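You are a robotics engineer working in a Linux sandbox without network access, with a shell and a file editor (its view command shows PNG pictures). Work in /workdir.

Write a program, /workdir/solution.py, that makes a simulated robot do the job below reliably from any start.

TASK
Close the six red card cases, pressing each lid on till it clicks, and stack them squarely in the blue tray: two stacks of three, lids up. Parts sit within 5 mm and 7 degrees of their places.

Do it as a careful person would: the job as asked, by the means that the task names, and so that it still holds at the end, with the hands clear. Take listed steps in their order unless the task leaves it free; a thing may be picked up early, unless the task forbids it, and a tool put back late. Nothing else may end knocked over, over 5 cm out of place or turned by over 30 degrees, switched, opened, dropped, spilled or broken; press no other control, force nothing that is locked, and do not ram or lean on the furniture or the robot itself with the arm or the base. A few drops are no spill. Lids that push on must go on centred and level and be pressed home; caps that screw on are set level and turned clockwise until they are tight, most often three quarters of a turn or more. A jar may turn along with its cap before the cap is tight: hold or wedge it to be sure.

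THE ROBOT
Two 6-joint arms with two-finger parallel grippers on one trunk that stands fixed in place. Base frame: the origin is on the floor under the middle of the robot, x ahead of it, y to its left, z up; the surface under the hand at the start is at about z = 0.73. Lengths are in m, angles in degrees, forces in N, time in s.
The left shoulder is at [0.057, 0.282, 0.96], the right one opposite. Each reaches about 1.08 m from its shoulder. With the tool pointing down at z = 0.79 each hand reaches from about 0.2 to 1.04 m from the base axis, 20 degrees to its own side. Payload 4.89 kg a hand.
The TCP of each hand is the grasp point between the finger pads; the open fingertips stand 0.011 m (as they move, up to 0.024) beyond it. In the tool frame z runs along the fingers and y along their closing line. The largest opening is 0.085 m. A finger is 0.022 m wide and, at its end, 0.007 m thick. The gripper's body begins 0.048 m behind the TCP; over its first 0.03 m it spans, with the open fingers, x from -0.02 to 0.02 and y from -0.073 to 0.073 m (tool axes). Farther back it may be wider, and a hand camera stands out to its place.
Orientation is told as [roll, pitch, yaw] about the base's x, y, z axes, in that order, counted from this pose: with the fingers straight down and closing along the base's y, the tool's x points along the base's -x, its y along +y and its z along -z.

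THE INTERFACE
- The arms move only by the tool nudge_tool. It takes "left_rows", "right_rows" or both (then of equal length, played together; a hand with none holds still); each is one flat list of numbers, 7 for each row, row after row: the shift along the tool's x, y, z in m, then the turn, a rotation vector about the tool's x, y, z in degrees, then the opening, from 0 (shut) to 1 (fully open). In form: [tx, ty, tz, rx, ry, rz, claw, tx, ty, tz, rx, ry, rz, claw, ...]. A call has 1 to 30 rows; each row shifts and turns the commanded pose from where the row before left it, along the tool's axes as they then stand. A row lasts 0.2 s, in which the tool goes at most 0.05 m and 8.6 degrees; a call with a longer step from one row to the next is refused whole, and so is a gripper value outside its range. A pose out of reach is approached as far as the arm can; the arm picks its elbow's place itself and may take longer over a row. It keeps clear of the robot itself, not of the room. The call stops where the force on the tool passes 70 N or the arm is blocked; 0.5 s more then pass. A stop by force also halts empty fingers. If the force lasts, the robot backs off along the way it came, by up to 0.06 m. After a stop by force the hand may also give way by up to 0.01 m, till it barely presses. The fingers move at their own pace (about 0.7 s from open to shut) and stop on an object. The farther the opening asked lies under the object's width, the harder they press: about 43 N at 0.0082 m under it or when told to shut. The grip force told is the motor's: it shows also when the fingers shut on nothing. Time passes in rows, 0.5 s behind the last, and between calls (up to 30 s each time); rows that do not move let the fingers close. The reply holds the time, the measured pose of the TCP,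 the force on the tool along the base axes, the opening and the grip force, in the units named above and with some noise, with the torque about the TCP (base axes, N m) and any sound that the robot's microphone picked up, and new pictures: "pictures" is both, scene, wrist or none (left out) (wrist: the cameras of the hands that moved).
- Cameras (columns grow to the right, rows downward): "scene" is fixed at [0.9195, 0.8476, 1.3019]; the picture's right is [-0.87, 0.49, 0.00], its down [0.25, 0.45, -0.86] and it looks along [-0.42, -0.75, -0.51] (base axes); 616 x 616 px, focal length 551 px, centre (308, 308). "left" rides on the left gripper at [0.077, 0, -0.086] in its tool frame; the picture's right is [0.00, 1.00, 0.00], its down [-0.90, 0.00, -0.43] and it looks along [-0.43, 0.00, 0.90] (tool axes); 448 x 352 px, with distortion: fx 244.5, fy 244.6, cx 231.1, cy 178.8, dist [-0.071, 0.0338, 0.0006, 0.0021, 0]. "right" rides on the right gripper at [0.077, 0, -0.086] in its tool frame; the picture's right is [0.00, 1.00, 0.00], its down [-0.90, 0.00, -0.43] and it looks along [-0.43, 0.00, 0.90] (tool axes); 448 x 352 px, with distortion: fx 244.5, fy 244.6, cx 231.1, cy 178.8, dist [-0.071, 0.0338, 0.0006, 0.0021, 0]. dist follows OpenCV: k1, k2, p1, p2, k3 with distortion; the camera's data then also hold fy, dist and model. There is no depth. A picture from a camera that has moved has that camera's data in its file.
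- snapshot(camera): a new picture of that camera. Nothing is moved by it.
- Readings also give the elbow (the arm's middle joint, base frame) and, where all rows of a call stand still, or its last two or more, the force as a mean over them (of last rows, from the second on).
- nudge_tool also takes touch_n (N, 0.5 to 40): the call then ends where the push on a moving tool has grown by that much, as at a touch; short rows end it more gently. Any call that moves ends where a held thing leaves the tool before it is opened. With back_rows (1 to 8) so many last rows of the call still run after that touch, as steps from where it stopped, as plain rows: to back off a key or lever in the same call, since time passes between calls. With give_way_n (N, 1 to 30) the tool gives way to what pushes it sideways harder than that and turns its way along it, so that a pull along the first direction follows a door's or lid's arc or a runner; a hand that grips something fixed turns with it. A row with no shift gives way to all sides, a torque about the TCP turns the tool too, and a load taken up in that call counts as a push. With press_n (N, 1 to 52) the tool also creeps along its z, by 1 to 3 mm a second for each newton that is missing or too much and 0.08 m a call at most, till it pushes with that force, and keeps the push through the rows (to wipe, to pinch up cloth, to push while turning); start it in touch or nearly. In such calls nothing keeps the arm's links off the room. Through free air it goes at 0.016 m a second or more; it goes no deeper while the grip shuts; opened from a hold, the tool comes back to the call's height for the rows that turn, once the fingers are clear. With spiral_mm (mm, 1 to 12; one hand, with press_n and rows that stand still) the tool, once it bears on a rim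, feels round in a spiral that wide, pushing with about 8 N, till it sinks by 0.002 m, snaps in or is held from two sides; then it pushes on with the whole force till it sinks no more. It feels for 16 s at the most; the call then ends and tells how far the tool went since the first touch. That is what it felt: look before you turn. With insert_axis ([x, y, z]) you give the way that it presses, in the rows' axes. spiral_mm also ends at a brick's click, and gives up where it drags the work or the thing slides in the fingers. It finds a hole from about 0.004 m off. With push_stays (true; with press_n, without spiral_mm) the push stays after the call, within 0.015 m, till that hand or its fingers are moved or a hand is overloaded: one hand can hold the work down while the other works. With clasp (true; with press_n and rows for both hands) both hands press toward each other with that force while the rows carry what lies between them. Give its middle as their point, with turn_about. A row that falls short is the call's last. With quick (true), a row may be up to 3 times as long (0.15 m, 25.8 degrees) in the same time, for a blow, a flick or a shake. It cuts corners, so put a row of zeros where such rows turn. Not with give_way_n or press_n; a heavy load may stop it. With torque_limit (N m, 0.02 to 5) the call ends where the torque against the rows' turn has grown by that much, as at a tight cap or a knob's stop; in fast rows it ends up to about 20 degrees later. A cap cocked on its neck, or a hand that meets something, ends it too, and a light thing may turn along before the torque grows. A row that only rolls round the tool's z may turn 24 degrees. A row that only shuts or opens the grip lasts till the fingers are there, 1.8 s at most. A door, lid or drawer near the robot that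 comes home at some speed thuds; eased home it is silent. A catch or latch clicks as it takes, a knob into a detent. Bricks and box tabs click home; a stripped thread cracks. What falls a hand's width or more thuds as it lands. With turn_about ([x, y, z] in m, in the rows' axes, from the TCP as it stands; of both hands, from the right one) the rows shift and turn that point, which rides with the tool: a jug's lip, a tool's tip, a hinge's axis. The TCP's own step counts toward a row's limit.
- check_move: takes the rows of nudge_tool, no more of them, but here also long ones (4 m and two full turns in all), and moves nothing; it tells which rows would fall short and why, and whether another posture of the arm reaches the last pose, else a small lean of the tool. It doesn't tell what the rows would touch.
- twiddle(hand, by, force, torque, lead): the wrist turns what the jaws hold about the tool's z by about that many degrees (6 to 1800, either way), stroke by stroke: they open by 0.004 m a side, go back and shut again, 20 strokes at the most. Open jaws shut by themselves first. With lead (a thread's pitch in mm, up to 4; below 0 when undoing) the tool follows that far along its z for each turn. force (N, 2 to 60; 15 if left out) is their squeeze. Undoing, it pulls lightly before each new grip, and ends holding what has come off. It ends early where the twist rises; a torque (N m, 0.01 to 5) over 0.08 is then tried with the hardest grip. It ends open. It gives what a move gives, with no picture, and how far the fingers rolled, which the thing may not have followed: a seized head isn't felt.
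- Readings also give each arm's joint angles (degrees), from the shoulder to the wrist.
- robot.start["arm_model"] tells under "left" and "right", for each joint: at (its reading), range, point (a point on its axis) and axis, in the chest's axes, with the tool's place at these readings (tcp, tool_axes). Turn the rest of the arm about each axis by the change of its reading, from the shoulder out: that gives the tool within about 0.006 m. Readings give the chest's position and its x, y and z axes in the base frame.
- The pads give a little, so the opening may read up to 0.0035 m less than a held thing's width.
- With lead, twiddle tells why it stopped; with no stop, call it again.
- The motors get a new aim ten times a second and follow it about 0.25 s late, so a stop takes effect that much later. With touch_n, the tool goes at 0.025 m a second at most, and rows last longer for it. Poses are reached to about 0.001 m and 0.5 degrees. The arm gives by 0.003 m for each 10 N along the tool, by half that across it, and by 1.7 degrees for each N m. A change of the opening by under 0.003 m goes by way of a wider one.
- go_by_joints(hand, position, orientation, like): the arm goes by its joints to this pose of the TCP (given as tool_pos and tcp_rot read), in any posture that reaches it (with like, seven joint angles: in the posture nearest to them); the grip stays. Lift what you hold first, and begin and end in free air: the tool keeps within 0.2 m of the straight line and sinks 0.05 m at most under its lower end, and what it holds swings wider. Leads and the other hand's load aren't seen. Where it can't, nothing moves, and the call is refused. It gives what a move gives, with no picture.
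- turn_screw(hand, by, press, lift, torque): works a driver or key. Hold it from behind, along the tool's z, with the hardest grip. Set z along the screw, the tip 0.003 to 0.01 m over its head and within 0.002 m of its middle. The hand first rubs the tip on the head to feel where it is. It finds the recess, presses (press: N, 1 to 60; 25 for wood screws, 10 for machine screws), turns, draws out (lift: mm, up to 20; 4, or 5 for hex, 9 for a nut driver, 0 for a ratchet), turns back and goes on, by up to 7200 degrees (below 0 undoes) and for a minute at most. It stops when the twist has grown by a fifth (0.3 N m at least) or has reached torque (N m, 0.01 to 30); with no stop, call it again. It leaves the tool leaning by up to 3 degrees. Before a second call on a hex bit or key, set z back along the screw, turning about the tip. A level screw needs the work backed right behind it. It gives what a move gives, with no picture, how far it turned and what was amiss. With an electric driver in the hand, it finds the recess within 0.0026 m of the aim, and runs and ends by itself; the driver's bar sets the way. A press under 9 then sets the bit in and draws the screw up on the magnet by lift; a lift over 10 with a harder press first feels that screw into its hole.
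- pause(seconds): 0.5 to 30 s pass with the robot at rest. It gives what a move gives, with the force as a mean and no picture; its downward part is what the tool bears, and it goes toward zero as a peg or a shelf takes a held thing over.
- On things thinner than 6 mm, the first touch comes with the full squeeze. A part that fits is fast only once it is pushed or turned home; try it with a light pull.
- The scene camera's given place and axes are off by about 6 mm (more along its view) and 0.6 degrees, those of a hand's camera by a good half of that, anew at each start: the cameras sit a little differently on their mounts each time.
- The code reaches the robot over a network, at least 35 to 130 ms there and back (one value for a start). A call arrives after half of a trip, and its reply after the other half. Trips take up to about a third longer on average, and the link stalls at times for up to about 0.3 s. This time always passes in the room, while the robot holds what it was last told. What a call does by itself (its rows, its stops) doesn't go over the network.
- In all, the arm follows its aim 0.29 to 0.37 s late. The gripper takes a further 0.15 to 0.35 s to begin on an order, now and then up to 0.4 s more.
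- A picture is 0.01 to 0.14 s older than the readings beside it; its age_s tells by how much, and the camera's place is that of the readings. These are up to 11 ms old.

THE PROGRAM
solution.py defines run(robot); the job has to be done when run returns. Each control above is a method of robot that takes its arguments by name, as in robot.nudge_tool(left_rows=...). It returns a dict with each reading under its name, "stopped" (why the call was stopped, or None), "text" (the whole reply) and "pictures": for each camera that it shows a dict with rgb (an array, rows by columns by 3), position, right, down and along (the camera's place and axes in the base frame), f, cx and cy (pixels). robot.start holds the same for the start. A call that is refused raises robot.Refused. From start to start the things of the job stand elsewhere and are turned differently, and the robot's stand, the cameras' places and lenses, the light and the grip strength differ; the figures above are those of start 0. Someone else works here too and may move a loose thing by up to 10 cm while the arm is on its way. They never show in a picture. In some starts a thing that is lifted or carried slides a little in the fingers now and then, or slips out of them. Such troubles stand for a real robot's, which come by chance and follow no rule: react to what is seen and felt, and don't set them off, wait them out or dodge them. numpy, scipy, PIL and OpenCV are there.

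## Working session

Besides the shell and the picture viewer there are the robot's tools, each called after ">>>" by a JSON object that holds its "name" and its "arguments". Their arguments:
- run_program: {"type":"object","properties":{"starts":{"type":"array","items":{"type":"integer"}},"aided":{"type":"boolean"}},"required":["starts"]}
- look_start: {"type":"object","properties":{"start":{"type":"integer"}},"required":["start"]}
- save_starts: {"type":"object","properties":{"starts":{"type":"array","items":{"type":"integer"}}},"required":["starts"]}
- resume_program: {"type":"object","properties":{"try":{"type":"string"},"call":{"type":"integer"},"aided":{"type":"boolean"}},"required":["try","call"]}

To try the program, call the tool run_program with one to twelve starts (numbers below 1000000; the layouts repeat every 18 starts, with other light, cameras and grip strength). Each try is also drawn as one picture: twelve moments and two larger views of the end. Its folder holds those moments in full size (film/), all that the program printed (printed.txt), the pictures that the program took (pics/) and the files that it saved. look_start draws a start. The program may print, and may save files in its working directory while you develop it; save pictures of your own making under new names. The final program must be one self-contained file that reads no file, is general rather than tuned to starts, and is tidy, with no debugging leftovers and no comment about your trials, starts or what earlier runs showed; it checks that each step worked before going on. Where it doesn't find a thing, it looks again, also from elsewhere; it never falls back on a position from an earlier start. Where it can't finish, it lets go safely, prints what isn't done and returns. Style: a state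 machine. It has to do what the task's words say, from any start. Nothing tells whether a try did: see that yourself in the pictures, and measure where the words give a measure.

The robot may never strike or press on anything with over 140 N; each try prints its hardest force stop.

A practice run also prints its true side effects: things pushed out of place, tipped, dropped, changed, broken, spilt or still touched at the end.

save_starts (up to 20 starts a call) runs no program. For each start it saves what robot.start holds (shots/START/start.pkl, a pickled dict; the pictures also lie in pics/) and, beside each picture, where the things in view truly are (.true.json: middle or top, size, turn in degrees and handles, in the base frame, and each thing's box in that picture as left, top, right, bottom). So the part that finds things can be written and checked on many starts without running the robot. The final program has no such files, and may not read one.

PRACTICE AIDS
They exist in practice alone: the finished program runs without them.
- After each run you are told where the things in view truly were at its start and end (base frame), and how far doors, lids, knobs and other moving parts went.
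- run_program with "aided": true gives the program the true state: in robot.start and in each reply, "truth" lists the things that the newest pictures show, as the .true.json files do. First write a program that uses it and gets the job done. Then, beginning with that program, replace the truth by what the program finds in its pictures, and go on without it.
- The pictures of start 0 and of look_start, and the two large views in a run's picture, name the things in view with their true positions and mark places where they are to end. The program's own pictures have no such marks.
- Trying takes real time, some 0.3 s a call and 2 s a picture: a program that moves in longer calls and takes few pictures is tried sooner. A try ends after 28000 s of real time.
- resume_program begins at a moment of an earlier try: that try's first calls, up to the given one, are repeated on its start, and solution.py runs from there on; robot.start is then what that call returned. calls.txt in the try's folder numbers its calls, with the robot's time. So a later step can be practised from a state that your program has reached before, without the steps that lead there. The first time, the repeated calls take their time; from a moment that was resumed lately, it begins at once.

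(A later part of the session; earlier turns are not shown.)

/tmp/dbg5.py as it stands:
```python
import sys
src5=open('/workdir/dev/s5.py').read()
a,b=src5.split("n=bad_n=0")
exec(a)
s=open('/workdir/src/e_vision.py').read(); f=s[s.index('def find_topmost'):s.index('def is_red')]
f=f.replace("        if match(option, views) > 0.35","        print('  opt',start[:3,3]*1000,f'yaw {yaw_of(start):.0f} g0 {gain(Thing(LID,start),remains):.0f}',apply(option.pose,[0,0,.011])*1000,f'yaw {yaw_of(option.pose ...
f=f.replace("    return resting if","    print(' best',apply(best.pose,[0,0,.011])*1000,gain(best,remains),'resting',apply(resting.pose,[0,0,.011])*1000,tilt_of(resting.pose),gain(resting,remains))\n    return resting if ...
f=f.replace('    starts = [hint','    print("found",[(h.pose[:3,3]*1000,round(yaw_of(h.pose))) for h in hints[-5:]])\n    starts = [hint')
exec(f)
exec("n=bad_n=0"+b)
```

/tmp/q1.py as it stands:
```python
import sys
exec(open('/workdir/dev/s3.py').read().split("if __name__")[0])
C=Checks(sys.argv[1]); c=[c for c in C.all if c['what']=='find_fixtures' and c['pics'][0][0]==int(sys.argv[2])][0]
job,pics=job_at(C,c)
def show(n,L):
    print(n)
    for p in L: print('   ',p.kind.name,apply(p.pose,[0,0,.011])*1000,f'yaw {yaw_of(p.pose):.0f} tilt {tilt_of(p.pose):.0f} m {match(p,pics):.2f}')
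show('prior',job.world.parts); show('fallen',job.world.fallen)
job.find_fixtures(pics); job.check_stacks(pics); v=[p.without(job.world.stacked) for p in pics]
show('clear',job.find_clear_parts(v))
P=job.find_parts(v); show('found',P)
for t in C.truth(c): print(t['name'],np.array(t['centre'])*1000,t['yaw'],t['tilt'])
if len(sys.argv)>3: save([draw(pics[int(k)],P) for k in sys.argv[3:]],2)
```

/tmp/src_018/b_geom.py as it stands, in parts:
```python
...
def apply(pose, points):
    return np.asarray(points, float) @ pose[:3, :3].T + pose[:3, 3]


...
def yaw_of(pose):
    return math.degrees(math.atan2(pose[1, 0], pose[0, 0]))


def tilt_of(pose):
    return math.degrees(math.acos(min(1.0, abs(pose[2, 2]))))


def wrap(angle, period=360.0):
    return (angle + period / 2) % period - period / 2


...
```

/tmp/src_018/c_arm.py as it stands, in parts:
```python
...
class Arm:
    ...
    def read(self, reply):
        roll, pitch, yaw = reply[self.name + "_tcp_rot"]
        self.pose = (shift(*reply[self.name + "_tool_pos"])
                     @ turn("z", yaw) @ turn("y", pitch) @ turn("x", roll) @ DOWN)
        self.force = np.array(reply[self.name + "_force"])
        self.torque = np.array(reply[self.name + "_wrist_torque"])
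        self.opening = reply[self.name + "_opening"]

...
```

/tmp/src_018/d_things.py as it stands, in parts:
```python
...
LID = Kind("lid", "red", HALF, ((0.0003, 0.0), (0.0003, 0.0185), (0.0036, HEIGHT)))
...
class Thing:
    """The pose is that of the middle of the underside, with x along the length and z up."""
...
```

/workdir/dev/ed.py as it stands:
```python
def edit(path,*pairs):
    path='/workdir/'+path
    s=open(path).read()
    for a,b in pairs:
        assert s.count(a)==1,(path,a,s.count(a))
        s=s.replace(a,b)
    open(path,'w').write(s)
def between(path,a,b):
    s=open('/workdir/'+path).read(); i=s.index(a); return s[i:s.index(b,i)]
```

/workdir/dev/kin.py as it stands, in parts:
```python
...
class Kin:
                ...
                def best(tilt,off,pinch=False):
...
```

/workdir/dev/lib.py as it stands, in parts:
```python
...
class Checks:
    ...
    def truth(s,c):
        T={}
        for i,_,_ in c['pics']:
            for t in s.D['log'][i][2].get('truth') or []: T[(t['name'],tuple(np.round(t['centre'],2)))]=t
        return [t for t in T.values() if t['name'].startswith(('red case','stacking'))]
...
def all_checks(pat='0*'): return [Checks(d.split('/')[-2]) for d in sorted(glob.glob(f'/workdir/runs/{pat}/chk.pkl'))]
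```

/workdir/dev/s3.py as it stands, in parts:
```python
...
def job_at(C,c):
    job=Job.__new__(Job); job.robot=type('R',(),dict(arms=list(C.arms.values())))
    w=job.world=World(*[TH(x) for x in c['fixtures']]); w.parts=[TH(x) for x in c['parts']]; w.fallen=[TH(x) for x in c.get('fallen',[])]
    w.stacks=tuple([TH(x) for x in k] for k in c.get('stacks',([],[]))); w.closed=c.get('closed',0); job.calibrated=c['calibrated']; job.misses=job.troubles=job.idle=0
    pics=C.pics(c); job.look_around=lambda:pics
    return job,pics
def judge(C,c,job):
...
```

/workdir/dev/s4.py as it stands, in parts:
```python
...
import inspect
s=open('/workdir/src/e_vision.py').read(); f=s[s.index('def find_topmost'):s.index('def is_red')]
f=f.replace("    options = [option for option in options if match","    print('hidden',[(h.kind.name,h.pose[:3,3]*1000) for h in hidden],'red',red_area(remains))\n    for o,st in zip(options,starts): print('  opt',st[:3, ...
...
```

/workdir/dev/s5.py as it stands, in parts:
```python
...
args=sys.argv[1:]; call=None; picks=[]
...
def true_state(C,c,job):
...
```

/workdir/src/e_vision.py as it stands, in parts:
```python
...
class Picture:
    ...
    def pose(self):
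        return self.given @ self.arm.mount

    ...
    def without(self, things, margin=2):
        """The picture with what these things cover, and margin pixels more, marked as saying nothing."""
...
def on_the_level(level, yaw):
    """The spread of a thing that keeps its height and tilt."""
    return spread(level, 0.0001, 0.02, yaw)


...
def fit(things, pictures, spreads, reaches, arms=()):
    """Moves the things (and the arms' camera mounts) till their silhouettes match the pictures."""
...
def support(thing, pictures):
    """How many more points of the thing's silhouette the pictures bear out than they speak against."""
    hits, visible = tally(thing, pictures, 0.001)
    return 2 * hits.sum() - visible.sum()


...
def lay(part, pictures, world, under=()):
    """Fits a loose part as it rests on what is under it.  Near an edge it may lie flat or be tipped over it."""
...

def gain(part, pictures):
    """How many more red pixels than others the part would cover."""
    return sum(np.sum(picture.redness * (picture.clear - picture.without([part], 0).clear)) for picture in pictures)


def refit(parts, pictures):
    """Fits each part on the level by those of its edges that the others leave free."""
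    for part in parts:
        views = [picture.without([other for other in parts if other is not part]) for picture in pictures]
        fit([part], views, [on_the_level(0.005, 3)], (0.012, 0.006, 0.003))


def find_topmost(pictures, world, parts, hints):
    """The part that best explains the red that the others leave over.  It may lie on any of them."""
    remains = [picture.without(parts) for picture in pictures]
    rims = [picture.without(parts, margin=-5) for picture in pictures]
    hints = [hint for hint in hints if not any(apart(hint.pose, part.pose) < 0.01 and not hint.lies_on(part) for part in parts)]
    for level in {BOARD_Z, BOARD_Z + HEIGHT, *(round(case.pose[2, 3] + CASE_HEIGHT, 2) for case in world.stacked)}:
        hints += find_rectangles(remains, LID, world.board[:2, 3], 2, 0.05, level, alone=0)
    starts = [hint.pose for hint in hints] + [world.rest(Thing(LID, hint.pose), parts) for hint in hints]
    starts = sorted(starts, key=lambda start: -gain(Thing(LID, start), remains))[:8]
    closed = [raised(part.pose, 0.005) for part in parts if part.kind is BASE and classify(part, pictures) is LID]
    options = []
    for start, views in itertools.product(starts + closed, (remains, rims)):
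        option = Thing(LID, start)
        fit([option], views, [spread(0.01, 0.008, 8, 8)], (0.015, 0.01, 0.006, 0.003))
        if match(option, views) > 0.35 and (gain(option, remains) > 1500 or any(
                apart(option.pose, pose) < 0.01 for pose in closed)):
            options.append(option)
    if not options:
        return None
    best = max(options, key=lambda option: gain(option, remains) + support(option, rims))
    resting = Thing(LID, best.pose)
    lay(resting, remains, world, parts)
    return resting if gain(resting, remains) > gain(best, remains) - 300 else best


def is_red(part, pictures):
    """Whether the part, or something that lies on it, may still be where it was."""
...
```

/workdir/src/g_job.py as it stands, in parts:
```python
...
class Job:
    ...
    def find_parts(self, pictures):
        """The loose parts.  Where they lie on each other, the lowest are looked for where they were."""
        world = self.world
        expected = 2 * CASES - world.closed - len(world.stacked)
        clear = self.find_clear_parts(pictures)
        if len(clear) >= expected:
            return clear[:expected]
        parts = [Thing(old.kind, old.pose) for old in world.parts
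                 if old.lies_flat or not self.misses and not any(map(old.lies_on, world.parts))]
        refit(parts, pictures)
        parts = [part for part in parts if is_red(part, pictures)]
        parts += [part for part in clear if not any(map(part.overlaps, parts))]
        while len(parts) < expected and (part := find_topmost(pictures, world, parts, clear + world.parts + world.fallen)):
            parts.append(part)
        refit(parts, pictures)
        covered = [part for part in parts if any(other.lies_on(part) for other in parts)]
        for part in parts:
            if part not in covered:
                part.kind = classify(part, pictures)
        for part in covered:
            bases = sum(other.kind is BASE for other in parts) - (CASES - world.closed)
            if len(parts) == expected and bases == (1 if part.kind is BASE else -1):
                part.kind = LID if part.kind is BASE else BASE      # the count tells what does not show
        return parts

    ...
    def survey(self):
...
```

```bash
cd /workdir; export OMP_NUM_THREADS=1; cp -r src /tmp/src_019a; cat > /tmp/e1.py <<'EOF'
exec(open('/workdir/dev/ed.py').read())
edit('src/e_vision.py',
('''def gain(part, pictures):
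    """How many more red pixels than others the part would cover."""
    return sum(np.sum(picture.redness * (picture.clear - picture.without([part], 0).clear)) for picture in pictures)


def refit(parts, pictures):
    """Fits each part on the level by those of its edges that the others leave free."""
    for part in parts:
        views = [picture.without([other for other in parts if other is not part]) for picture in pictures]
        fit([part], views, [on_the_level(0.005, 3)], (0.012, 0.006, 0.003))
''','''def gain(parts, pictures):
    """How many more red pixels than others the parts would cover."""
    return sum(np.sum(picture.redness * (picture.clear - picture.without(parts, 0).clear)) for picture in pictures)


def free_views(part, parts, pictures):
    """The pictures without what the other parts cover."""
    return [picture.without([other for other in parts if other is not part]) for picture in pictures]


def refit(parts, pictures):
    """Fits each part on the level by those of its edges that the others leave free."""
    for part in parts:
        fit([part], free_views(part, parts, pictures), [on_the_level(0.005, 3)], (0.012, 0.006, 0.003))


def evidence(parts, pictures):
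    """How well the parts together account for the red in the pictures and for its borders."""
    return gain(parts, pictures) + sum(support(part, free_views(part, parts, pictures)) for part in parts)
'''),
('-gain(Thing(LID, start), remains))[:8]','-gain([Thing(LID, start)], remains))[:8]'),
('(gain(option, remains) > 1500','(gain([option], remains) > 1500'),
('key=lambda option: gain(option, remains) + support','key=lambda option: gain([option], remains) + support'),
('gain(resting, remains) > gain(best, remains) - 300','gain([resting], remains) > gain([best], remains) - 300'))
edit('src/g_job.py',
('''        parts = [Thing(old.kind, old.pose) for old in world.parts
                 if old.lies_flat or not self.misses and not any(map(old.lies_on, world.parts))]
        refit(parts, pictures)
        parts = [part for part in parts if is_red(part, pictures)]
        parts += [part for part in clear if not any(map(part.overlaps, parts))]
        while len(parts) < expected and (part := find_topmost(pictures, world, parts, clear + world.parts + world.fallen)):
            parts.append(part)
        refit(parts, pictures)
''','''        lowest = [old for old in world.parts if old.lies_flat or not any(map(old.lies_on, world.parts))]
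        guesses = []
        for olds, hints in ((lowest, world.parts + world.fallen), ([], [])):
            parts = [Thing(old.kind, old.pose) for old in olds]
            refit(parts, pictures)
            parts = [part for part in parts if is_red(part, pictures)]
            parts += [Thing(part.kind, part.pose) for part in clear if not any(map(part.overlaps, parts))]
            while len(parts) < expected and (part := find_topmost(pictures, world, parts, clear + hints)):
                parts.append(part)
            refit(parts, pictures)
            guesses.append(parts)
        self.dbg = [(len(g), round(gain(g, pictures)), round(evidence(g, pictures) - gain(g, pictures))) for g in guesses]
        self.guesses = guesses
        parts = max(guesses, key=lambda parts: evidence(parts, pictures))
'''))
EOF
python /tmp/e1.py
cat > dev/s6.py <<'EOF'
# like s5, but prints for each guess its score and whether its poses are right
import sys
src5=open('/workdir/dev/s5.py').read()
exec(src5.split("n=bad_n=0")[0])
def wrong(C,c,parts,job):
    T=[t for t in C.truth(c) if t['name'].startswith('red')]; n=0
    for p in parts:
        cc=apply(p.pose,[0,0,.011])
        n+=not any(np.abs(cc-t['centre']).max()<.0055 and abs(tilt_of(p.pose)-abs(wrap(t['tilt'],180)))<3.5 and abs(wrap(yaw_of(p.pose)-t['yaw'],180))<3 for t in T)
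    return n
for C in sum([all_checks(p) for p in args[1:]],[]):
    for c in C.all:
        if c['what']!='find_fixtures' or not c['calibrated'] or call and c['pics'][0][0]!=call: continue
        for mode in args[0]:
            job,pics=job_at(C,c)
            if mode=='t' and not true_state(C,c,job): continue
            if mode=='r' and not call and not judge(C,c,job)[1]: continue
            t0=time.time(); job.dbg=None; seen=[]; mc=job.mark_cases; job.mark_cases=lambda parts:(seen.extend(parts),mc(parts))[1]
            try: job.survey(); r='ok'
            except Trouble: r='MISS'; job.world.parts=seen
            bad=judge(C,c,job)[0]
            if job.dbg: print(C.run,c['pics'][0][0],mode,r,'BAD' if bad else '',f'{time.time()-t0:.0f}s',*[f"| n{d[0]} g{d[1]-job.dbg[0][1]} s{d[2]-job.dbg[0][2]} wrong {wrong(C,c,g,job)}" for d,g in zip(job.dbg,job.guesses)],flush=True)
EOF
python dev/s6.py r '018_start12*' '016_*' > /tmp/b1.txt 2>&1 & python dev/s6.py r '018_start11*' '018_start109' > /tmp/b2.txt 2>&1 & sleep 575; cat /tmp/b1.txt /tmp/b2.txt
```

```text
018_start123 77 r ok  19s | n12 g0 s0 wrong 0 | n12 g12 s-25 wrong 0
018_start123 111 r ok  18s | n12 g0 s0 wrong 0 | n12 g-1 s0 wrong 0
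018_start123 180 r ok  18s | n11 g0 s0 wrong 0 | n11 g-183 s-131 wrong 0
018_start123 232 r ok  26s | n11 g0 s0 wrong 0 | n11 g-376 s-153 wrong 0
018_start123 300 r ok  21s | n10 g0 s0 wrong 0 | n10 g-923 s-162 wrong 0
018_start123 363 r ok  23s | n9 g0 s0 wrong 0 | n9 g-415 s-186 wrong 0
018_start123 540 r ok  18s | n7 g0 s0 wrong 0 | n7 g-1265 s-1039 wrong 0
018_start124 132 r ok  20s | n10 g0 s0 wrong 0 | n10 g-562 s-190 wrong 0
018_start124 153 r ok  24s | n10 g0 s0 wrong 0 | n10 g-434 s-347 wrong 0
018_start124 186 r ok  20s | n10 g0 s0 wrong 0 | n10 g-356 s-302 wrong 0
018_start124 207 r ok  21s | n10 g0 s0 wrong 0 | n10 g-305 s-339 wrong 0
018_start124 228 r ok  18s | n10 g0 s0 wrong 0 | n10 g-233 s-283 wrong 0
018_start124 286 r ok  19s | n9 g0 s0 wrong 2 | n9 g1549 s-8 wrong 0
018_start124 341 r MISS BAD 32s | n9 g0 s0 wrong 2 | n9 g4005 s399 wrong 0
018_start124 497 r ok  28s | n5 g0 s0 wrong 2 | n5 g7741 s841 wrong 0
018_start124 582 r ok  12s | n2 g0 s0 wrong 2 | n2 g6466 s461 wrong 0
018_start124 603 r ok BAD 17s | n2 g0 s0 wrong 2 | n2 g3859 s620 wrong 1
018_start124 624 r ok BAD 17s | n2 g0 s0 wrong 2 | n2 g4788 s435 wrong 1
016_start102 109 r ok  22s | n11 g0 s0 wrong 0 | n11 g-439 s-115 wrong 0
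016_start102 244 r ok  16s | n8 g0 s0 wrong 0 | n8 g-724 s-518 wrong 0
016_start103 117 r ok  21s | n11 g0 s0 wrong 0 | n11 g135 s-386 wrong 0
016_start103 167 r ok  18s | n11 g0 s0 wrong 0 | n11 g-102 s-182 wrong 0
016_start103 188 r ok  20s | n11 g0 s0 wrong 0 | n11 g-16 s-261 wrong 0
016_start103 209 r ok  21s | n11 g0 s0 wrong 0 | n11 g26 s-187 wrong 0
016_start104 120 r ok  20s | n11 g0 s0 wrong 0 | n11 g-61 s-209 wrong 0
016_start107 119 r ok  18s | n11 g0 s0 wrong 0 | n11 g-99 s-315 wrong 0
018_start110 120 r ok  18s | n12 g0 s0 wrong 0 | n12 g-103 s-121 wrong 0
018_start110 251 r ok  14s | n9 g0 s0 wrong 0 | n9 g-596 s-297 wrong 0
018_start110 354 r ok  14s | n8 g0 s0 wrong 0 | n8 g-190 s27 wrong 0
018_start110 442 r ok  14s | n7 g0 s0 wrong 0 | n7 g819 s-387 wrong 0
018_start114 143 r ok  13s | n9 g0 s0 wrong 0 | n9 g-145 s-403 wrong 0
018_start114 164 r ok  15s | n9 g0 s0 wrong 0 | n9 g-442 s-241 wrong 0
018_start114 186 r ok  17s | n9 g0 s0 wrong 0 | n9 g-104 s-362 wrong 0
018_start114 238 r ok  21s | n9 g0 s0 wrong 0 | n9 g-174 s-27 wrong 0
018_start114 284 r ok  23s | n9 g0 s0 wrong 0 | n9 g-1126 s-262 wrong 0
018_start114 378 r ok  35s | n9 g0 s0 wrong 0 | n9 g-214 s-305 wrong 0
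018_start114 693 r ok  17s | n6 g0 s0 wrong 0 | n6 g-78 s272 wrong 0
018_start119 50 r ok  20s | n12 g0 s0 wrong 0 | n12 g55 s24 wrong 0
018_start119 88 r ok BAD 24s | n12 g0 s0 wrong 0 | n12 g188 s59 wrong 0
018_start119 209 r ok BAD 21s | n12 g0 s0 wrong 0 | n12 g40 s-16 wrong 0
018_start119 258 r ok BAD 32s | n12 g0 s0 wrong 0 | n12 g194 s-4 wrong 0
018_start119 278 r ok BAD 29s | n12 g0 s0 wrong 0 | n12 g104 s-7 wrong 0
018_start119 297 r ok BAD 28s | n12 g0 s0 wrong 0 | n12 g89 s-15 wrong 0
018_start119 383 r ok BAD 22s | n12 g0 s0 wrong 2 | n12 g14284 s1196 wrong 1
018_start119 407 r ok BAD 26s | n12 g0 s0 wrong 1 | n12 g-698 s-125 wrong 1
018_start119 495 r ok BAD 15s | n11 g0 s0 wrong 0 | n11 g-392 s266 wrong 0
018_start109 222 r ok  17s | n7 g0 s0 wrong 0 | n7 g-1500 s-685 wrong 0
018_start109 337 r ok  17s | n5 g0 s0 wrong 0 | n5 g55 s-401 wrong 0
```

```bash
cd /workdir; export OMP_NUM_THREADS=1; cat > /tmp/e1.py <<'EOF'
exec(open('/workdir/dev/ed.py').read())
edit('src/g_job.py',
('''        parts = max(guesses, key=lambda parts: evidence(parts, pictures))
''','''        tracked, afresh = guesses
        parts = afresh if evidence(afresh, pictures) > evidence(tracked, pictures) + 1000 else tracked
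'''))
EOF
python /tmp/e1.py; python /tmp/q1.py 018_start124 603 > /tmp/o1.txt 2>&1 & python /tmp/q1.py 018_start119 383 > /tmp/o2.txt 2>&1; wait; cat /tmp/o1.txt | grep -v " 7[5-9].\.0\] .* 0$"; sed -n '/found/,$p' /tmp/o2.txt; tail -n 4 /tmp/b1.txt
```

```text
prior
    lid [ 843.8  340.3  775.4] yaw -3 tilt 3 m 0.40
    lid [ 849.4  388.8  758.0] yaw -3 tilt 21 m 0.10
fallen
clear
found
    lid [ 845.7  367.6  774.7] yaw -3 tilt 1 m 0.59
    base [ 853.0  367.7  747.4] yaw 87 tilt 5 m 0.49
red case base [ 897.0   64.0  809.0] 180.0 0
red case lid [ 897.0   64.0  812.0] 180.0 0
stacking tray [ 898.0    5.0  749.0] -90.0 0
found
    base [ 411.2 -211.3  753.0] yaw 42 tilt 0 m 0.94
    base [ 1005.1   221.7   753.0] yaw 42 tilt 0 m 0.93
    lid [ 891.9  109.2  753.0] yaw 47 tilt 0 m 0.93
    base [ 970.3   26.5  753.0] yaw 43 tilt 0 m 0.92
    base [ 769.6  179.8  753.0] yaw 128 tilt 0 m 0.91
    lid [ 668.1   55.4  752.9] yaw 147 tilt 0 m 0.90
    upturned lid [ 1083.7   139.5   753.0] yaw 47 tilt 0 m 0.90
    lid [ 539.6 -112.7  753.0] yaw 135 tilt 0 m 0.86
    lid [ 649.0 -194.2  757.0] yaw 136 tilt 2 m 0.78
    base [ 575.9 -380.6  753.0] yaw 40 tilt 0 m 0.70
    upturned lid [ 517.1 -286.3  781.0] yaw 123 tilt 8 m 0.35
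    base [ 531.6 -312.2  756.7] yaw 40 tilt 1 m 0.46
red case base [ 769.0  179.0  753.0] 128.0 0
red case base [ 1004.0   222.0   753.0] 42.0 0
red case base [ 969.0   27.0  753.0] -137.0 0
red case base [ 412.0 -210.0  753.0] -138.0 0
red case base [ 650.0 -193.0  753.0] 136.0 180
red case base [ 576.0 -378.0  753.0] -140.0 0
red case lid [ 517.0 -285.0  773.0] -58.0 16
red case lid [ 892.0  109.0  753.0] 47.0 0
red case lid [ 1083.0   140.0   753.0] -133.0 180
red case lid [ 540.0 -112.0  753.0] -45.0 0
red case lid [ 532.0 -311.0  753.0] -140.0 180
red case lid [ 668.0   56.0  753.0] 147.0 0
stacking tray [780.0 -66.0 749.0] -135.0 0
016_start107 119 r ok  18s | n11 g0 s0 wrong 0 | n11 g-99 s-315 wrong 0
016_start107 177 r ok  24s | n11 g0 s0 wrong 0 | n11 g-528 s-329 wrong 1
016_start107 295 r ok  28s | n8 g0 s0 wrong 0 | n8 g-3249 s-1030 wrong 2
016_start107 332 r ok  19s | n8 g0 s0 wrong 0 | n8 g-428 s-382 wrong 0
```

```bash
cd /workdir; export OMP_NUM_THREADS=1; pkill -f s6.py; cat > /tmp/e1.py <<'EOF'
exec(open('/workdir/dev/ed.py').read())
edit('src/e_vision.py',
('''    lay(resting, remains, world, parts)
''','''    lay(resting, remains, world, [part for part in parts if part.pose[2, 3] < best.pose[2, 3] + 0.002])
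'''),('def find_topmost','def find_another'))
edit('src/g_job.py',('find_topmost','find_another'),
('''        self.dbg = [(len(g), round(gain(g, pictures)), round(evidence(g, pictures) - gain(g, pictures))) for g in guesses]
        self.guesses = guesses
''',''))
EOF
python /tmp/e1.py; sed -i 's/find_topmost/find_another/' /tmp/dbg5.py; sh dev/build.sh rec
(python dev/s5.py t '016_*' > /tmp/b_t16.txt 2>&1; python dev/s5.py r '016_*' '018_*' > /tmp/b_r.txt 2>&1) > /dev/null 2>&1 &
(python dev/s5.py t '018_*' > /tmp/b_t18.txt 2>&1) >/dev/null 2>&1 &
sleep 1
```

```text
1845 solution.py
```

>>> {"name": "run_program", "arguments": {"starts": [125,126,127,128,129,130,131,132], "aided": true}}

```text
start 125: the program ran to its end; ended at 709 s after 382 calls; force stops 0; side effects: none; picture: runs/019_start125/film.png
truly, at the start (base frame, m): red case base middle [0.629, 0.193, 0.753], turned 103.0 degrees; red case base middle [0.747, 0.487, 0.753], turned -90.0 degrees; red case base middle [0.866, 0.255, 0.753], turned -92.0 degrees; red case base middle [0.614, -0.373, 0.753], turned -92.0 degrees; red case base middle [0.754, -0.148, 0.753], turned 94.0 degrees; red case base middle [0.866, -0.305, 0.753], turned -88.0 degrees; red case lid middle [0.618, 0.378, 0.753], turned 59.0 degrees; red case lid middle [0.753, 0.258, 0.753], turned 92.0 degrees; red case lid middle [0.867, 0.415, 0.753], turned -88.0 degrees; red case lid middle [0.639, -0.148, 0.753], turned -88.0 degrees; red case lid middle [0.753, -0.307, 0.753], turned -93.0 degrees; red case lid middle [0.868, -0.145, 0.753], turned 88.0 degrees; closing kit board middle [0.758, 0.055, 0.748], turned -90.0 degrees; stacking tray middle [0.798, 0.055, 0.749], turned -90.0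 degrees
truly, at the end (base frame, m): red case base middle [0.799, 0.113, 0.784], turned 1.0 degrees; red case base middle [0.799, -0.003, 0.759], turned 180.0 degrees; red case base middle [0.799, 0.113, 0.759], turned 180.0 degrees; red case base middle [0.799, -0.002, 0.784], turned 180.0 degrees; red case base middle [0.798, -0.004, 0.809], turned -180.0 degrees; red case base middle [0.799, 0.113, 0.809], turned 0.0 degrees; red case lid middle [0.799, -0.003, 0.762], turned 0.0 degrees; red case lid middle [0.799, 0.113, 0.787], turned 0.0 degrees; red case lid middle [0.798, -0.004, 0.812], turned -180.0 degrees; red case lid middle [0.799, -0.002, 0.787], turned 180.0 degrees; red case lid middle [0.799, 0.113, 0.762], turned 180.0 degrees; red case lid middle [0.799, 0.113, 0.812], turned -180.0 degrees
PICK: the upturned lid is not where it was
Done: six closed cases stand in the tray, in two stacks of three.

start 126: the program ran to its end; ended at 842 s after 470 calls; force stops 0; side effects: none; picture: runs/019_start126/film.png
truly, at the start (base frame, m): red case base middle [0.568, 0.108, 0.753], turned -57.0 degrees; red case base middle [0.703, 0.367, 0.753], turned 87.0 degrees; red case base middle [0.585, -0.038, 0.753], turned 6.0 degrees; red case base middle [0.559, -0.425, 0.753], turned 82.0 degrees; red case base middle [0.704, -0.198, 0.753], turned 94.0 degrees; red case base middle [0.816, -0.355, 0.753], turned -88.0 degrees; red case lid middle [0.588, 0.44, 0.753], turned 108.0 degrees; red case lid middle [0.703, 0.208, 0.753], turned 92.0 degrees; red case lid middle [0.817, 0.365, 0.753], turned -88.0 degrees; red case lid middle [0.575, -0.18, 0.753], turned 16.0 degrees; red case lid middle [0.703, -0.357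, 0.753], turned -93.0 degrees; red case lid middle [0.818, -0.195, 0.753], turned 88.0 degrees; closing kit board middle [0.708, 0.005, 0.748], turned -90.0 degrees; stacking tray middle [0.748, 0.005, 0.749], turned -90.0 degrees
truly, at the end (base frame, m): red case base middle [0.749, 0.064, 0.784], turned 0.0 degrees; red case base middle [0.75, 0.064, 0.809], turned 0.0 degrees; red case base middle [0.749, -0.051, 0.784], turned 180.0 degrees; red case base middle [0.749, 0.065, 0.759], turned -180.0 degrees; red case base middle [0.748, -0.053, 0.809], turned 0.0 degrees; red case lid middle [0.749, -0.051, 0.787], turned 180.0 degrees; red case lid middle [0.749, 0.064, 0.787], turned 180.0 degrees; red case lid middle [0.749, 0.065, 0.762], turned -180.0 degrees; red case lid middle [0.748, -0.053, 0.812], turned -180.0 degrees; red case lid middle [0.75, 0.064, 0.812], turned 0.0 degrees; red case lid middle [0.748, -0.051, 0.762], turned -180.0 degrees; reject base with a missing corner middle [0.42, 0.71, 0.861], turned 98.0 degrees; ribbed case lid middle [0.27, 0.74, 0.864], turned -7.0 degrees; card case middle [0.27, 0.74, 0.861], turned -7.0 degrees
Done: six closed cases stand in the tray, in two stacks of three.

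start 127: the program ran to its end; ended at 741 s after 413 calls; force stops 0; side effects: none; picture: runs/019_start127/film.png
truly, at the start (base frame, m): red case base middle [0.532, 0.156, 0.753], turned 132.0 degrees; red case base middle [0.653, 0.467, 0.753], turned 87.0 degrees; red case base middle [0.766, 0.305, 0.753], turned -92.0 degrees; red case base middle [0.537, -0.194, 0.753], turned 109.0 degrees; red case base middle [0.654, -0.098, 0.753], turned 94.0 degrees; red case base middle [0.779, -0.344, 0.752], turned -84.0 degrees; red case lid middle [0.508, 0.456, 0.753], turned 79.0 degrees; red case lid middle [0.653, 0.308, 0.753], turned 92.0 degrees; red case lid middle [0.767, 0.465, 0.753], turned -88.0 degrees; red case lid middle [0.52, -0.012, 0.753], turned -61.0 degrees; red case lid middle [0.653, -0.257, 0.753], turned -93.0 degrees; red case lid middle [0.768, -0.095, 0.753], turned 88.0 degrees; closing kit board middle [0.658, 0.105, 0.748], turned -90.0 degrees; stacking tray middle [0.698, 0.105, 0.749], turned -90.0 degrees
truly, at the end (base frame, m): red case base middle [0.698, 0.162, 0.759], turned -180.0 degrees; red case base middle [0.698, 0.163, 0.809], turned 0.0 degrees; red case base middle [0.701, 0.047, 0.809], turned -179.0 degrees; red case base middle [0.698, 0.164, 0.784], turned -180.0 degrees; red case base middle [0.7, 0.046, 0.784], turned -180.0 degrees; red case base middle [0.699, 0.047, 0.759], turned 0.0 degrees; red case lid middle [0.698, 0.163, 0.812], turned 0.0 degrees; red case lid middle [0.701, 0.047, 0.812], turned 1.0 degrees; red case lid middle [0.7, 0.046, 0.787], turned -180.0 degrees; red case lid middle [0.698, 0.162, 0.762], turned 0.0 degrees; red case lid middle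 [0.698, 0.164, 0.787], turned 180.0 degrees; red case lid middle [0.699, 0.047, 0.762], turned -180.0 degrees; reject base with a missing corner middle [0.37, 0.81, 0.861], turned 98.0 degrees
CLOSE: the lid is no longer held as it was taken
Done: six closed cases stand in the tray, in two stacks of three.

start 128: the program ran to its end; ended at 752 s after 390 calls; force stops 0; side effects: none; picture: runs/019_start128/film.png
truly, at the start (base frame, m): red case base middle [0.636, 0.01, 0.753], turned -30.0 degrees; red case base middle [0.753, 0.417, 0.753], turned 87.0 degrees; red case base middle [0.866, 0.255, 0.753], turned -92.0 degrees; red case base middle [0.62, -0.389, 0.753], turned -78.0 degrees; red case base middle [0.754, -0.148, 0.753], turned 94.0 degrees; red case base middle [0.866, -0.305, 0.753], turned -88.0 degrees; red case lid middle [0.604, 0.492, 0.75], turned -86.0 degrees; red case lid middle [0.713, 0.261, 0.753], turned -142.0 degrees; red case lid middle [0.867, 0.415, 0.753], turned -88.0 degrees; red case lid middle [0.632, -0.203, 0.753], turned 77.0 degrees; red case lid middle [0.753, -0.307, 0.753], turned -93.0 degrees; red case lid middle [0.868, -0.145, 0.753], turned 88.0 degrees; closing kit board middle [0.758, 0.055, 0.748], turned -90.0 degrees
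truly, at the end (base frame, m): red case base middle [0.798, -0.005, 0.784], turned 0.0 degrees; red case base middle [0.799, 0.112, 0.784], turned 0.0 degrees; red case base middle [0.799, 0.112, 0.759], turned 180.0 degrees; red case base middle [0.797, -0.004, 0.809], turned 180.0 degrees; red case base middle [0.798, 0.112, 0.809], turned 0.0 degrees; red case lid middle [0.799, 0.112, 0.787], turned -180.0 degrees; red case lid middle [0.798, -0.005, 0.787], turned 180.0 degrees; red case lid middle [0.797, -0.004, 0.812], turned 180.0 degrees; red case lid middle [0.799, 0.112, 0.762], turned 0.0 degrees; red case lid middle [0.798, -0.004, 0.762], turned -180.0 degrees; red case lid middle [0.798, 0.112, 0.812], turned -180.0 degrees; reject base with a missing corner middle [0.47, 0.76, 0.861], turned 98.0 degrees; ribbed case lid middle [0.32, 0.79, 0.864], turned -7.0 degrees; card case middle [0.32, 0.79, 0.861], turned -7.0 degrees
Done: six closed cases stand in the tray, in two stacks of three.

start 129: the program ran to its end; ended at 902 s after 501 calls; force stops 0; side effects: none; picture: runs/019_start129/film.png
truly, at the start (base frame, m): red case base middle [0.541, 0.31, 0.753], turned -87.0 degrees; red case base middle [0.653, 0.467, 0.753], turned 87.0 degrees; red case base middle [0.766, 0.305, 0.753], turned -92.0 degrees; red case base middle [0.54, -0.257, 0.753], turned -93.0 degrees; red case base middle [0.542, 0.114, 0.753], turned 169.0 degrees; red case base middle [0.766, -0.255, 0.753], turned -88.0 degrees; red case lid middle [0.536, 0.554, 0.752], turned -67.0 degrees; red case lid middle [0.653, 0.308, 0.753], turned 92.0 degrees; red case lid middle [0.767, 0.465, 0.753], turned -88.0 degrees; red case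 lid middle [0.539, -0.098, 0.753], turned -88.0 degrees; red case lid middle [0.653, -0.257, 0.753], turned -93.0 degrees; red case lid middle [0.768, -0.095, 0.753], turned 88.0 degrees; stacking tray middle [0.698, 0.105, 0.749], turned -90.0 degrees; closing kit board middle [0.658, 0.105, 0.748], turned -90.0 degrees
truly, at the end (base frame, m): red case base middle [0.699, 0.162, 0.759], turned 0.0 degrees; red case base middle [0.698, 0.162, 0.809], turned 0.0 degrees; red case base middle [0.698, 0.046, 0.784], turned 180.0 degrees; red case base middle [0.699, 0.162, 0.784], turned 0.0 degrees; red case base middle [0.697, 0.046, 0.759], turned 180.0 degrees; red case base middle [0.698, 0.046, 0.809], turned 0.0 degrees; red case lid middle [0.699, 0.162, 0.762], turned 0.0 degrees; red case lid middle [0.698, 0.162, 0.812], turned 0.0 degrees; red case lid middle [0.697, 0.046, 0.762], turned -180.0 degrees; red case lid middle [0.699, 0.162, 0.787], turned 0.0 degrees; red case lid middle [0.698, 0.046, 0.787], turned 180.0 degrees; red case lid middle [0.698, 0.046, 0.812], turned -180.0 degrees; reject base with a missing corner middle [0.37, 0.81, 0.861], turned 98.0 degrees
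CLOSE: the lid is no longer held as it was taken
Done: six closed cases stand in the tray, in two stacks of three.

start 130: the program ran to its end; ended at 644 s after 347 calls; force stops 0; side effects: none; picture: runs/019_start130/film.png
truly, at the start (base frame, m): red case base middle [0.573, 0.033, 0.753], turned -50.0 degrees; red case base middle [0.703, 0.417, 0.753], turned 87.0 degrees; red case base middle [0.816, 0.255, 0.753], turned -92.0 degrees; red case base middle [0.59, -0.307, 0.753], turned -93.0 degrees; red case base middle [0.704, -0.148, 0.753], turned 94.0 degrees; red case base middle [0.816, -0.305, 0.753], turned -88.0 degrees; red case lid middle [0.574, 0.333, 0.753], turned 160.0 degrees; red case lid middle [0.703, 0.258, 0.753], turned 92.0 degrees; red case lid middle [0.817, 0.415, 0.753], turned -88.0 degrees; red case lid middle [0.569, -0.147, 0.753], turned -53.0 degrees; red case lid middle [0.703, -0.307, 0.753], turned -93.0 degrees; red case lid middle [0.818, -0.145, 0.753], turned 88.0 degrees; closing kit board middle [0.708, 0.055, 0.748], turned -90.0 degrees; stacking tray middle [0.748, 0.055, 0.749], turned -90.0 degrees
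truly, at the end (base frame, m): red case base middle [0.749, 0.113, 0.784], turned 0.0 degrees; red case base middle [0.749, 0.113, 0.759], turned 180.0 degrees; red case base middle [0.748, -0.003, 0.809], turned -1.0 degrees; red case base middle [0.747, -0.004, 0.784], turned -180.0 degrees; red case base middle [0.748, 0.113, 0.809], turned 0.0 degrees; red case lid middle [0.749, -0.004, 0.762], turned 0.0 degrees; red case lid middle [0.749, 0.113, 0.787], turned 0.0 degrees; red case lid middle [0.747, -0.004, 0.787], turned -180.0 degrees; red case lid middle [0.748, -0.003, 0.812], turned -1.0 degrees; red case lid middle [0.749, 0.113, 0.762], turned 180.0 degrees; red case lid middle [0.748, 0.113, 0.812], turned -180.0 degrees
Done: six closed cases stand in the tray, in two stacks of three.

start 131: the program ran to its end; ended at 694 s after 380 calls; force stops 0; side effects: none; picture: runs/019_start131/film.png
truly, at the start (base frame, m): red case base middle [0.681, 0.197, 0.753], turned 90.0 degrees; red case base middle [0.813, 0.396, 0.753], turned 85.0 degrees; red case base middle [0.832, 0.206, 0.753], turned 161.0 degrees; red case base middle [0.664, -0.333, 0.753], turned -175.0 degrees; red case base middle [0.804, -0.198, 0.753], turned 94.0 degrees; red case base middle [0.916, -0.355, 0.753], turned -88.0 degrees; red case lid middle [0.686, 0.449, 0.752], turned -113.0 degrees; red case lid middle [0.674, 0.018, 0.753], turned 135.0 degrees; red case lid middle [0.917, 0.365, 0.753], turned -88.0 degrees; red case lid middle [0.666, -0.134, 0.753], turned -8.0 degrees; red case lid middle [0.803, -0.357, 0.753], turned -93.0 degrees; red case lid middle [0.918, -0.195, 0.753], turned 88.0 degrees
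truly, at the end (base frame, m): red case base middle [0.848, 0.062, 0.759], turned 0.0 degrees; red case base middle [0.848, 0.062, 0.784], turned 0.0 degrees; red case base middle [0.85, 0.064, 0.809], turned 0.0 degrees; red case base middle [0.847, -0.054, 0.784], turned -179.0 degrees; red case base middle [0.848, -0.054, 0.809], turned 0.0 degrees; red case lid middle [0.848, 0.062, 0.762], turned -180.0 degrees; red case lid middle [0.848, -0.053, 0.762], turned 180.0 degrees; red case lid middle [0.847, -0.054, 0.787], turned -179.0 degrees; red case lid middle [0.85, 0.064, 0.812], turned 180.0 degrees; red case lid middle [0.848, 0.062, 0.787], turned -180.0 degrees; red case lid middle [0.848, -0.054, 0.812], turned -180.0 degrees; reject base with a missing corner middle [0.52, 0.71, 0.861], turned 98.0 degrees
Done: six closed cases stand in the tray, in two stacks of three.

start 132: the program ran to its end; ended at 893 s after 474 calls; force stops 0; side effects: none; picture: runs/019_start132/film.png
truly, at the start (base frame, m): red case base middle [0.722, 0.219, 0.753], turned -108.0 degrees; red case base middle [0.853, 0.417, 0.753], turned 87.0 degrees; red case base middle [0.966, 0.255, 0.753], turned -92.0 degrees; red case base middle [0.729, -0.367, 0.753], turned 67.0 degrees; red case base middle [0.742, -0.159, 0.753], turned 179.0 degrees; red case base middle [0.966, -0.305, 0.753], turned -88.0 degrees; red case lid middle [0.738, 0.417, 0.753], turned -92.0 degrees; red case lid middle [0.853, 0.258, 0.753], turned 92.0 degrees; red case lid middle [0.967, 0.415, 0.753], turned -88.0 degrees; red case lid middle [0.767, 0.05, 0.753], turned -98.0 degrees; red case lid middle [0.853, -0.307, 0.753], turned -93.0 degrees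; red case lid middle [0.968, -0.145, 0.753], turned 88.0 degrees; reject base with a missing corner middle [0.57, 0.76, 0.861], turned 98.0 degrees
truly, at the end (base frame, m): red case base middle [0.899, 0.114, 0.784], turned -180.0 degrees; red case base middle [0.898, 0.112, 0.809], turned 0.0 degrees; red case base middle [0.899, 0.114, 0.759], turned -180.0 degrees; red case base middle [0.898, -0.003, 0.784], turned -179.0 degrees; red case base middle [0.898, -0.004, 0.809], turned 0.0 degrees; red case lid middle [0.898, 0.112, 0.812], turned 180.0 degrees; red case lid middle [0.898, -0.003, 0.762], turned 1.0 degrees; red case lid middle [0.898, -0.003, 0.787], turned -179.0 degrees; red case lid middle [0.898, -0.004, 0.812], turned 0.0 degrees; red case lid middle [0.899, 0.114, 0.787], turned 0.0 degrees; red case lid middle [0.899, 0.114, 0.762], turned 0.0 degrees; ribbed case lid middle [0.42, 0.79, 0.864], turned -7.0 degrees; reject base with a missing corner middle [0.57, 0.76, 0.861], turned 98.0 degrees
Done: six closed cases stand in the tray, in two stacks of three.
```

```bash
cd /workdir; tail -n 30 /tmp/b_t16.txt /tmp/b_t18.txt /tmp/b_r.txt; cp -r src /tmp/src_019; ls runs/019_start125; cat runs/019_start125/printed.txt
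```

```text
==> /tmp/b_t16.txt <==
0 of 24

==> /tmp/b_t18.txt <==

==> /tmp/b_r.txt <==
calls.txt
film
film.png
pics
printed.txt
rec.pkl
solution.py
PICK: the upturned lid is not where it was
Done: six closed cases stand in the tray, in two stacks of three.
```

View /workdir/runs/019_start132/film.png

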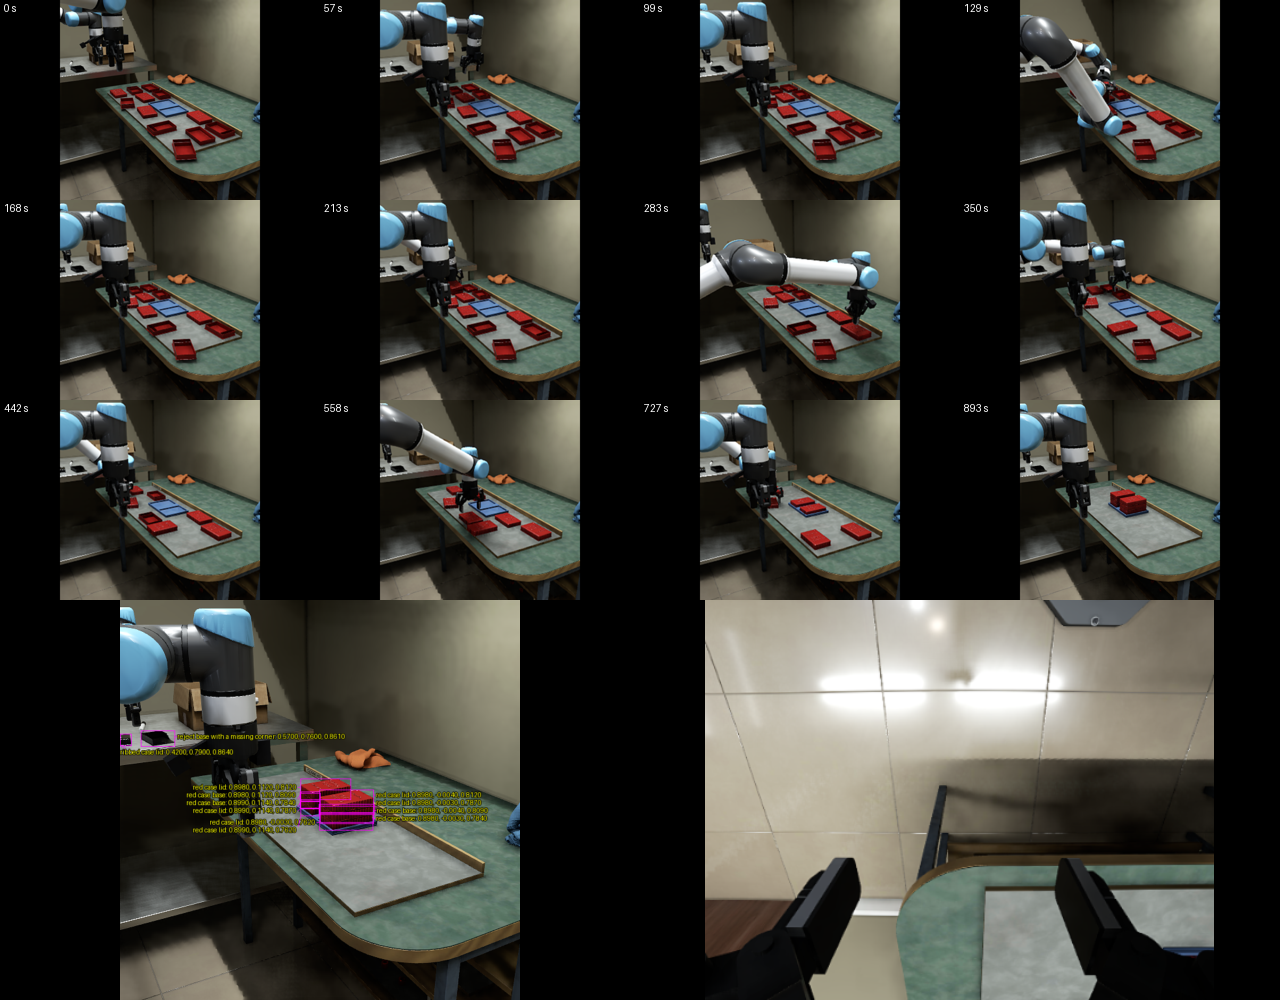

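```bash
ps aux | grep "dev/s5" | grep -v grep; uptime
```

```text
 03:39:52 up 11:15,  0 users,  load average: 3.00, 3.22, 3.31
```

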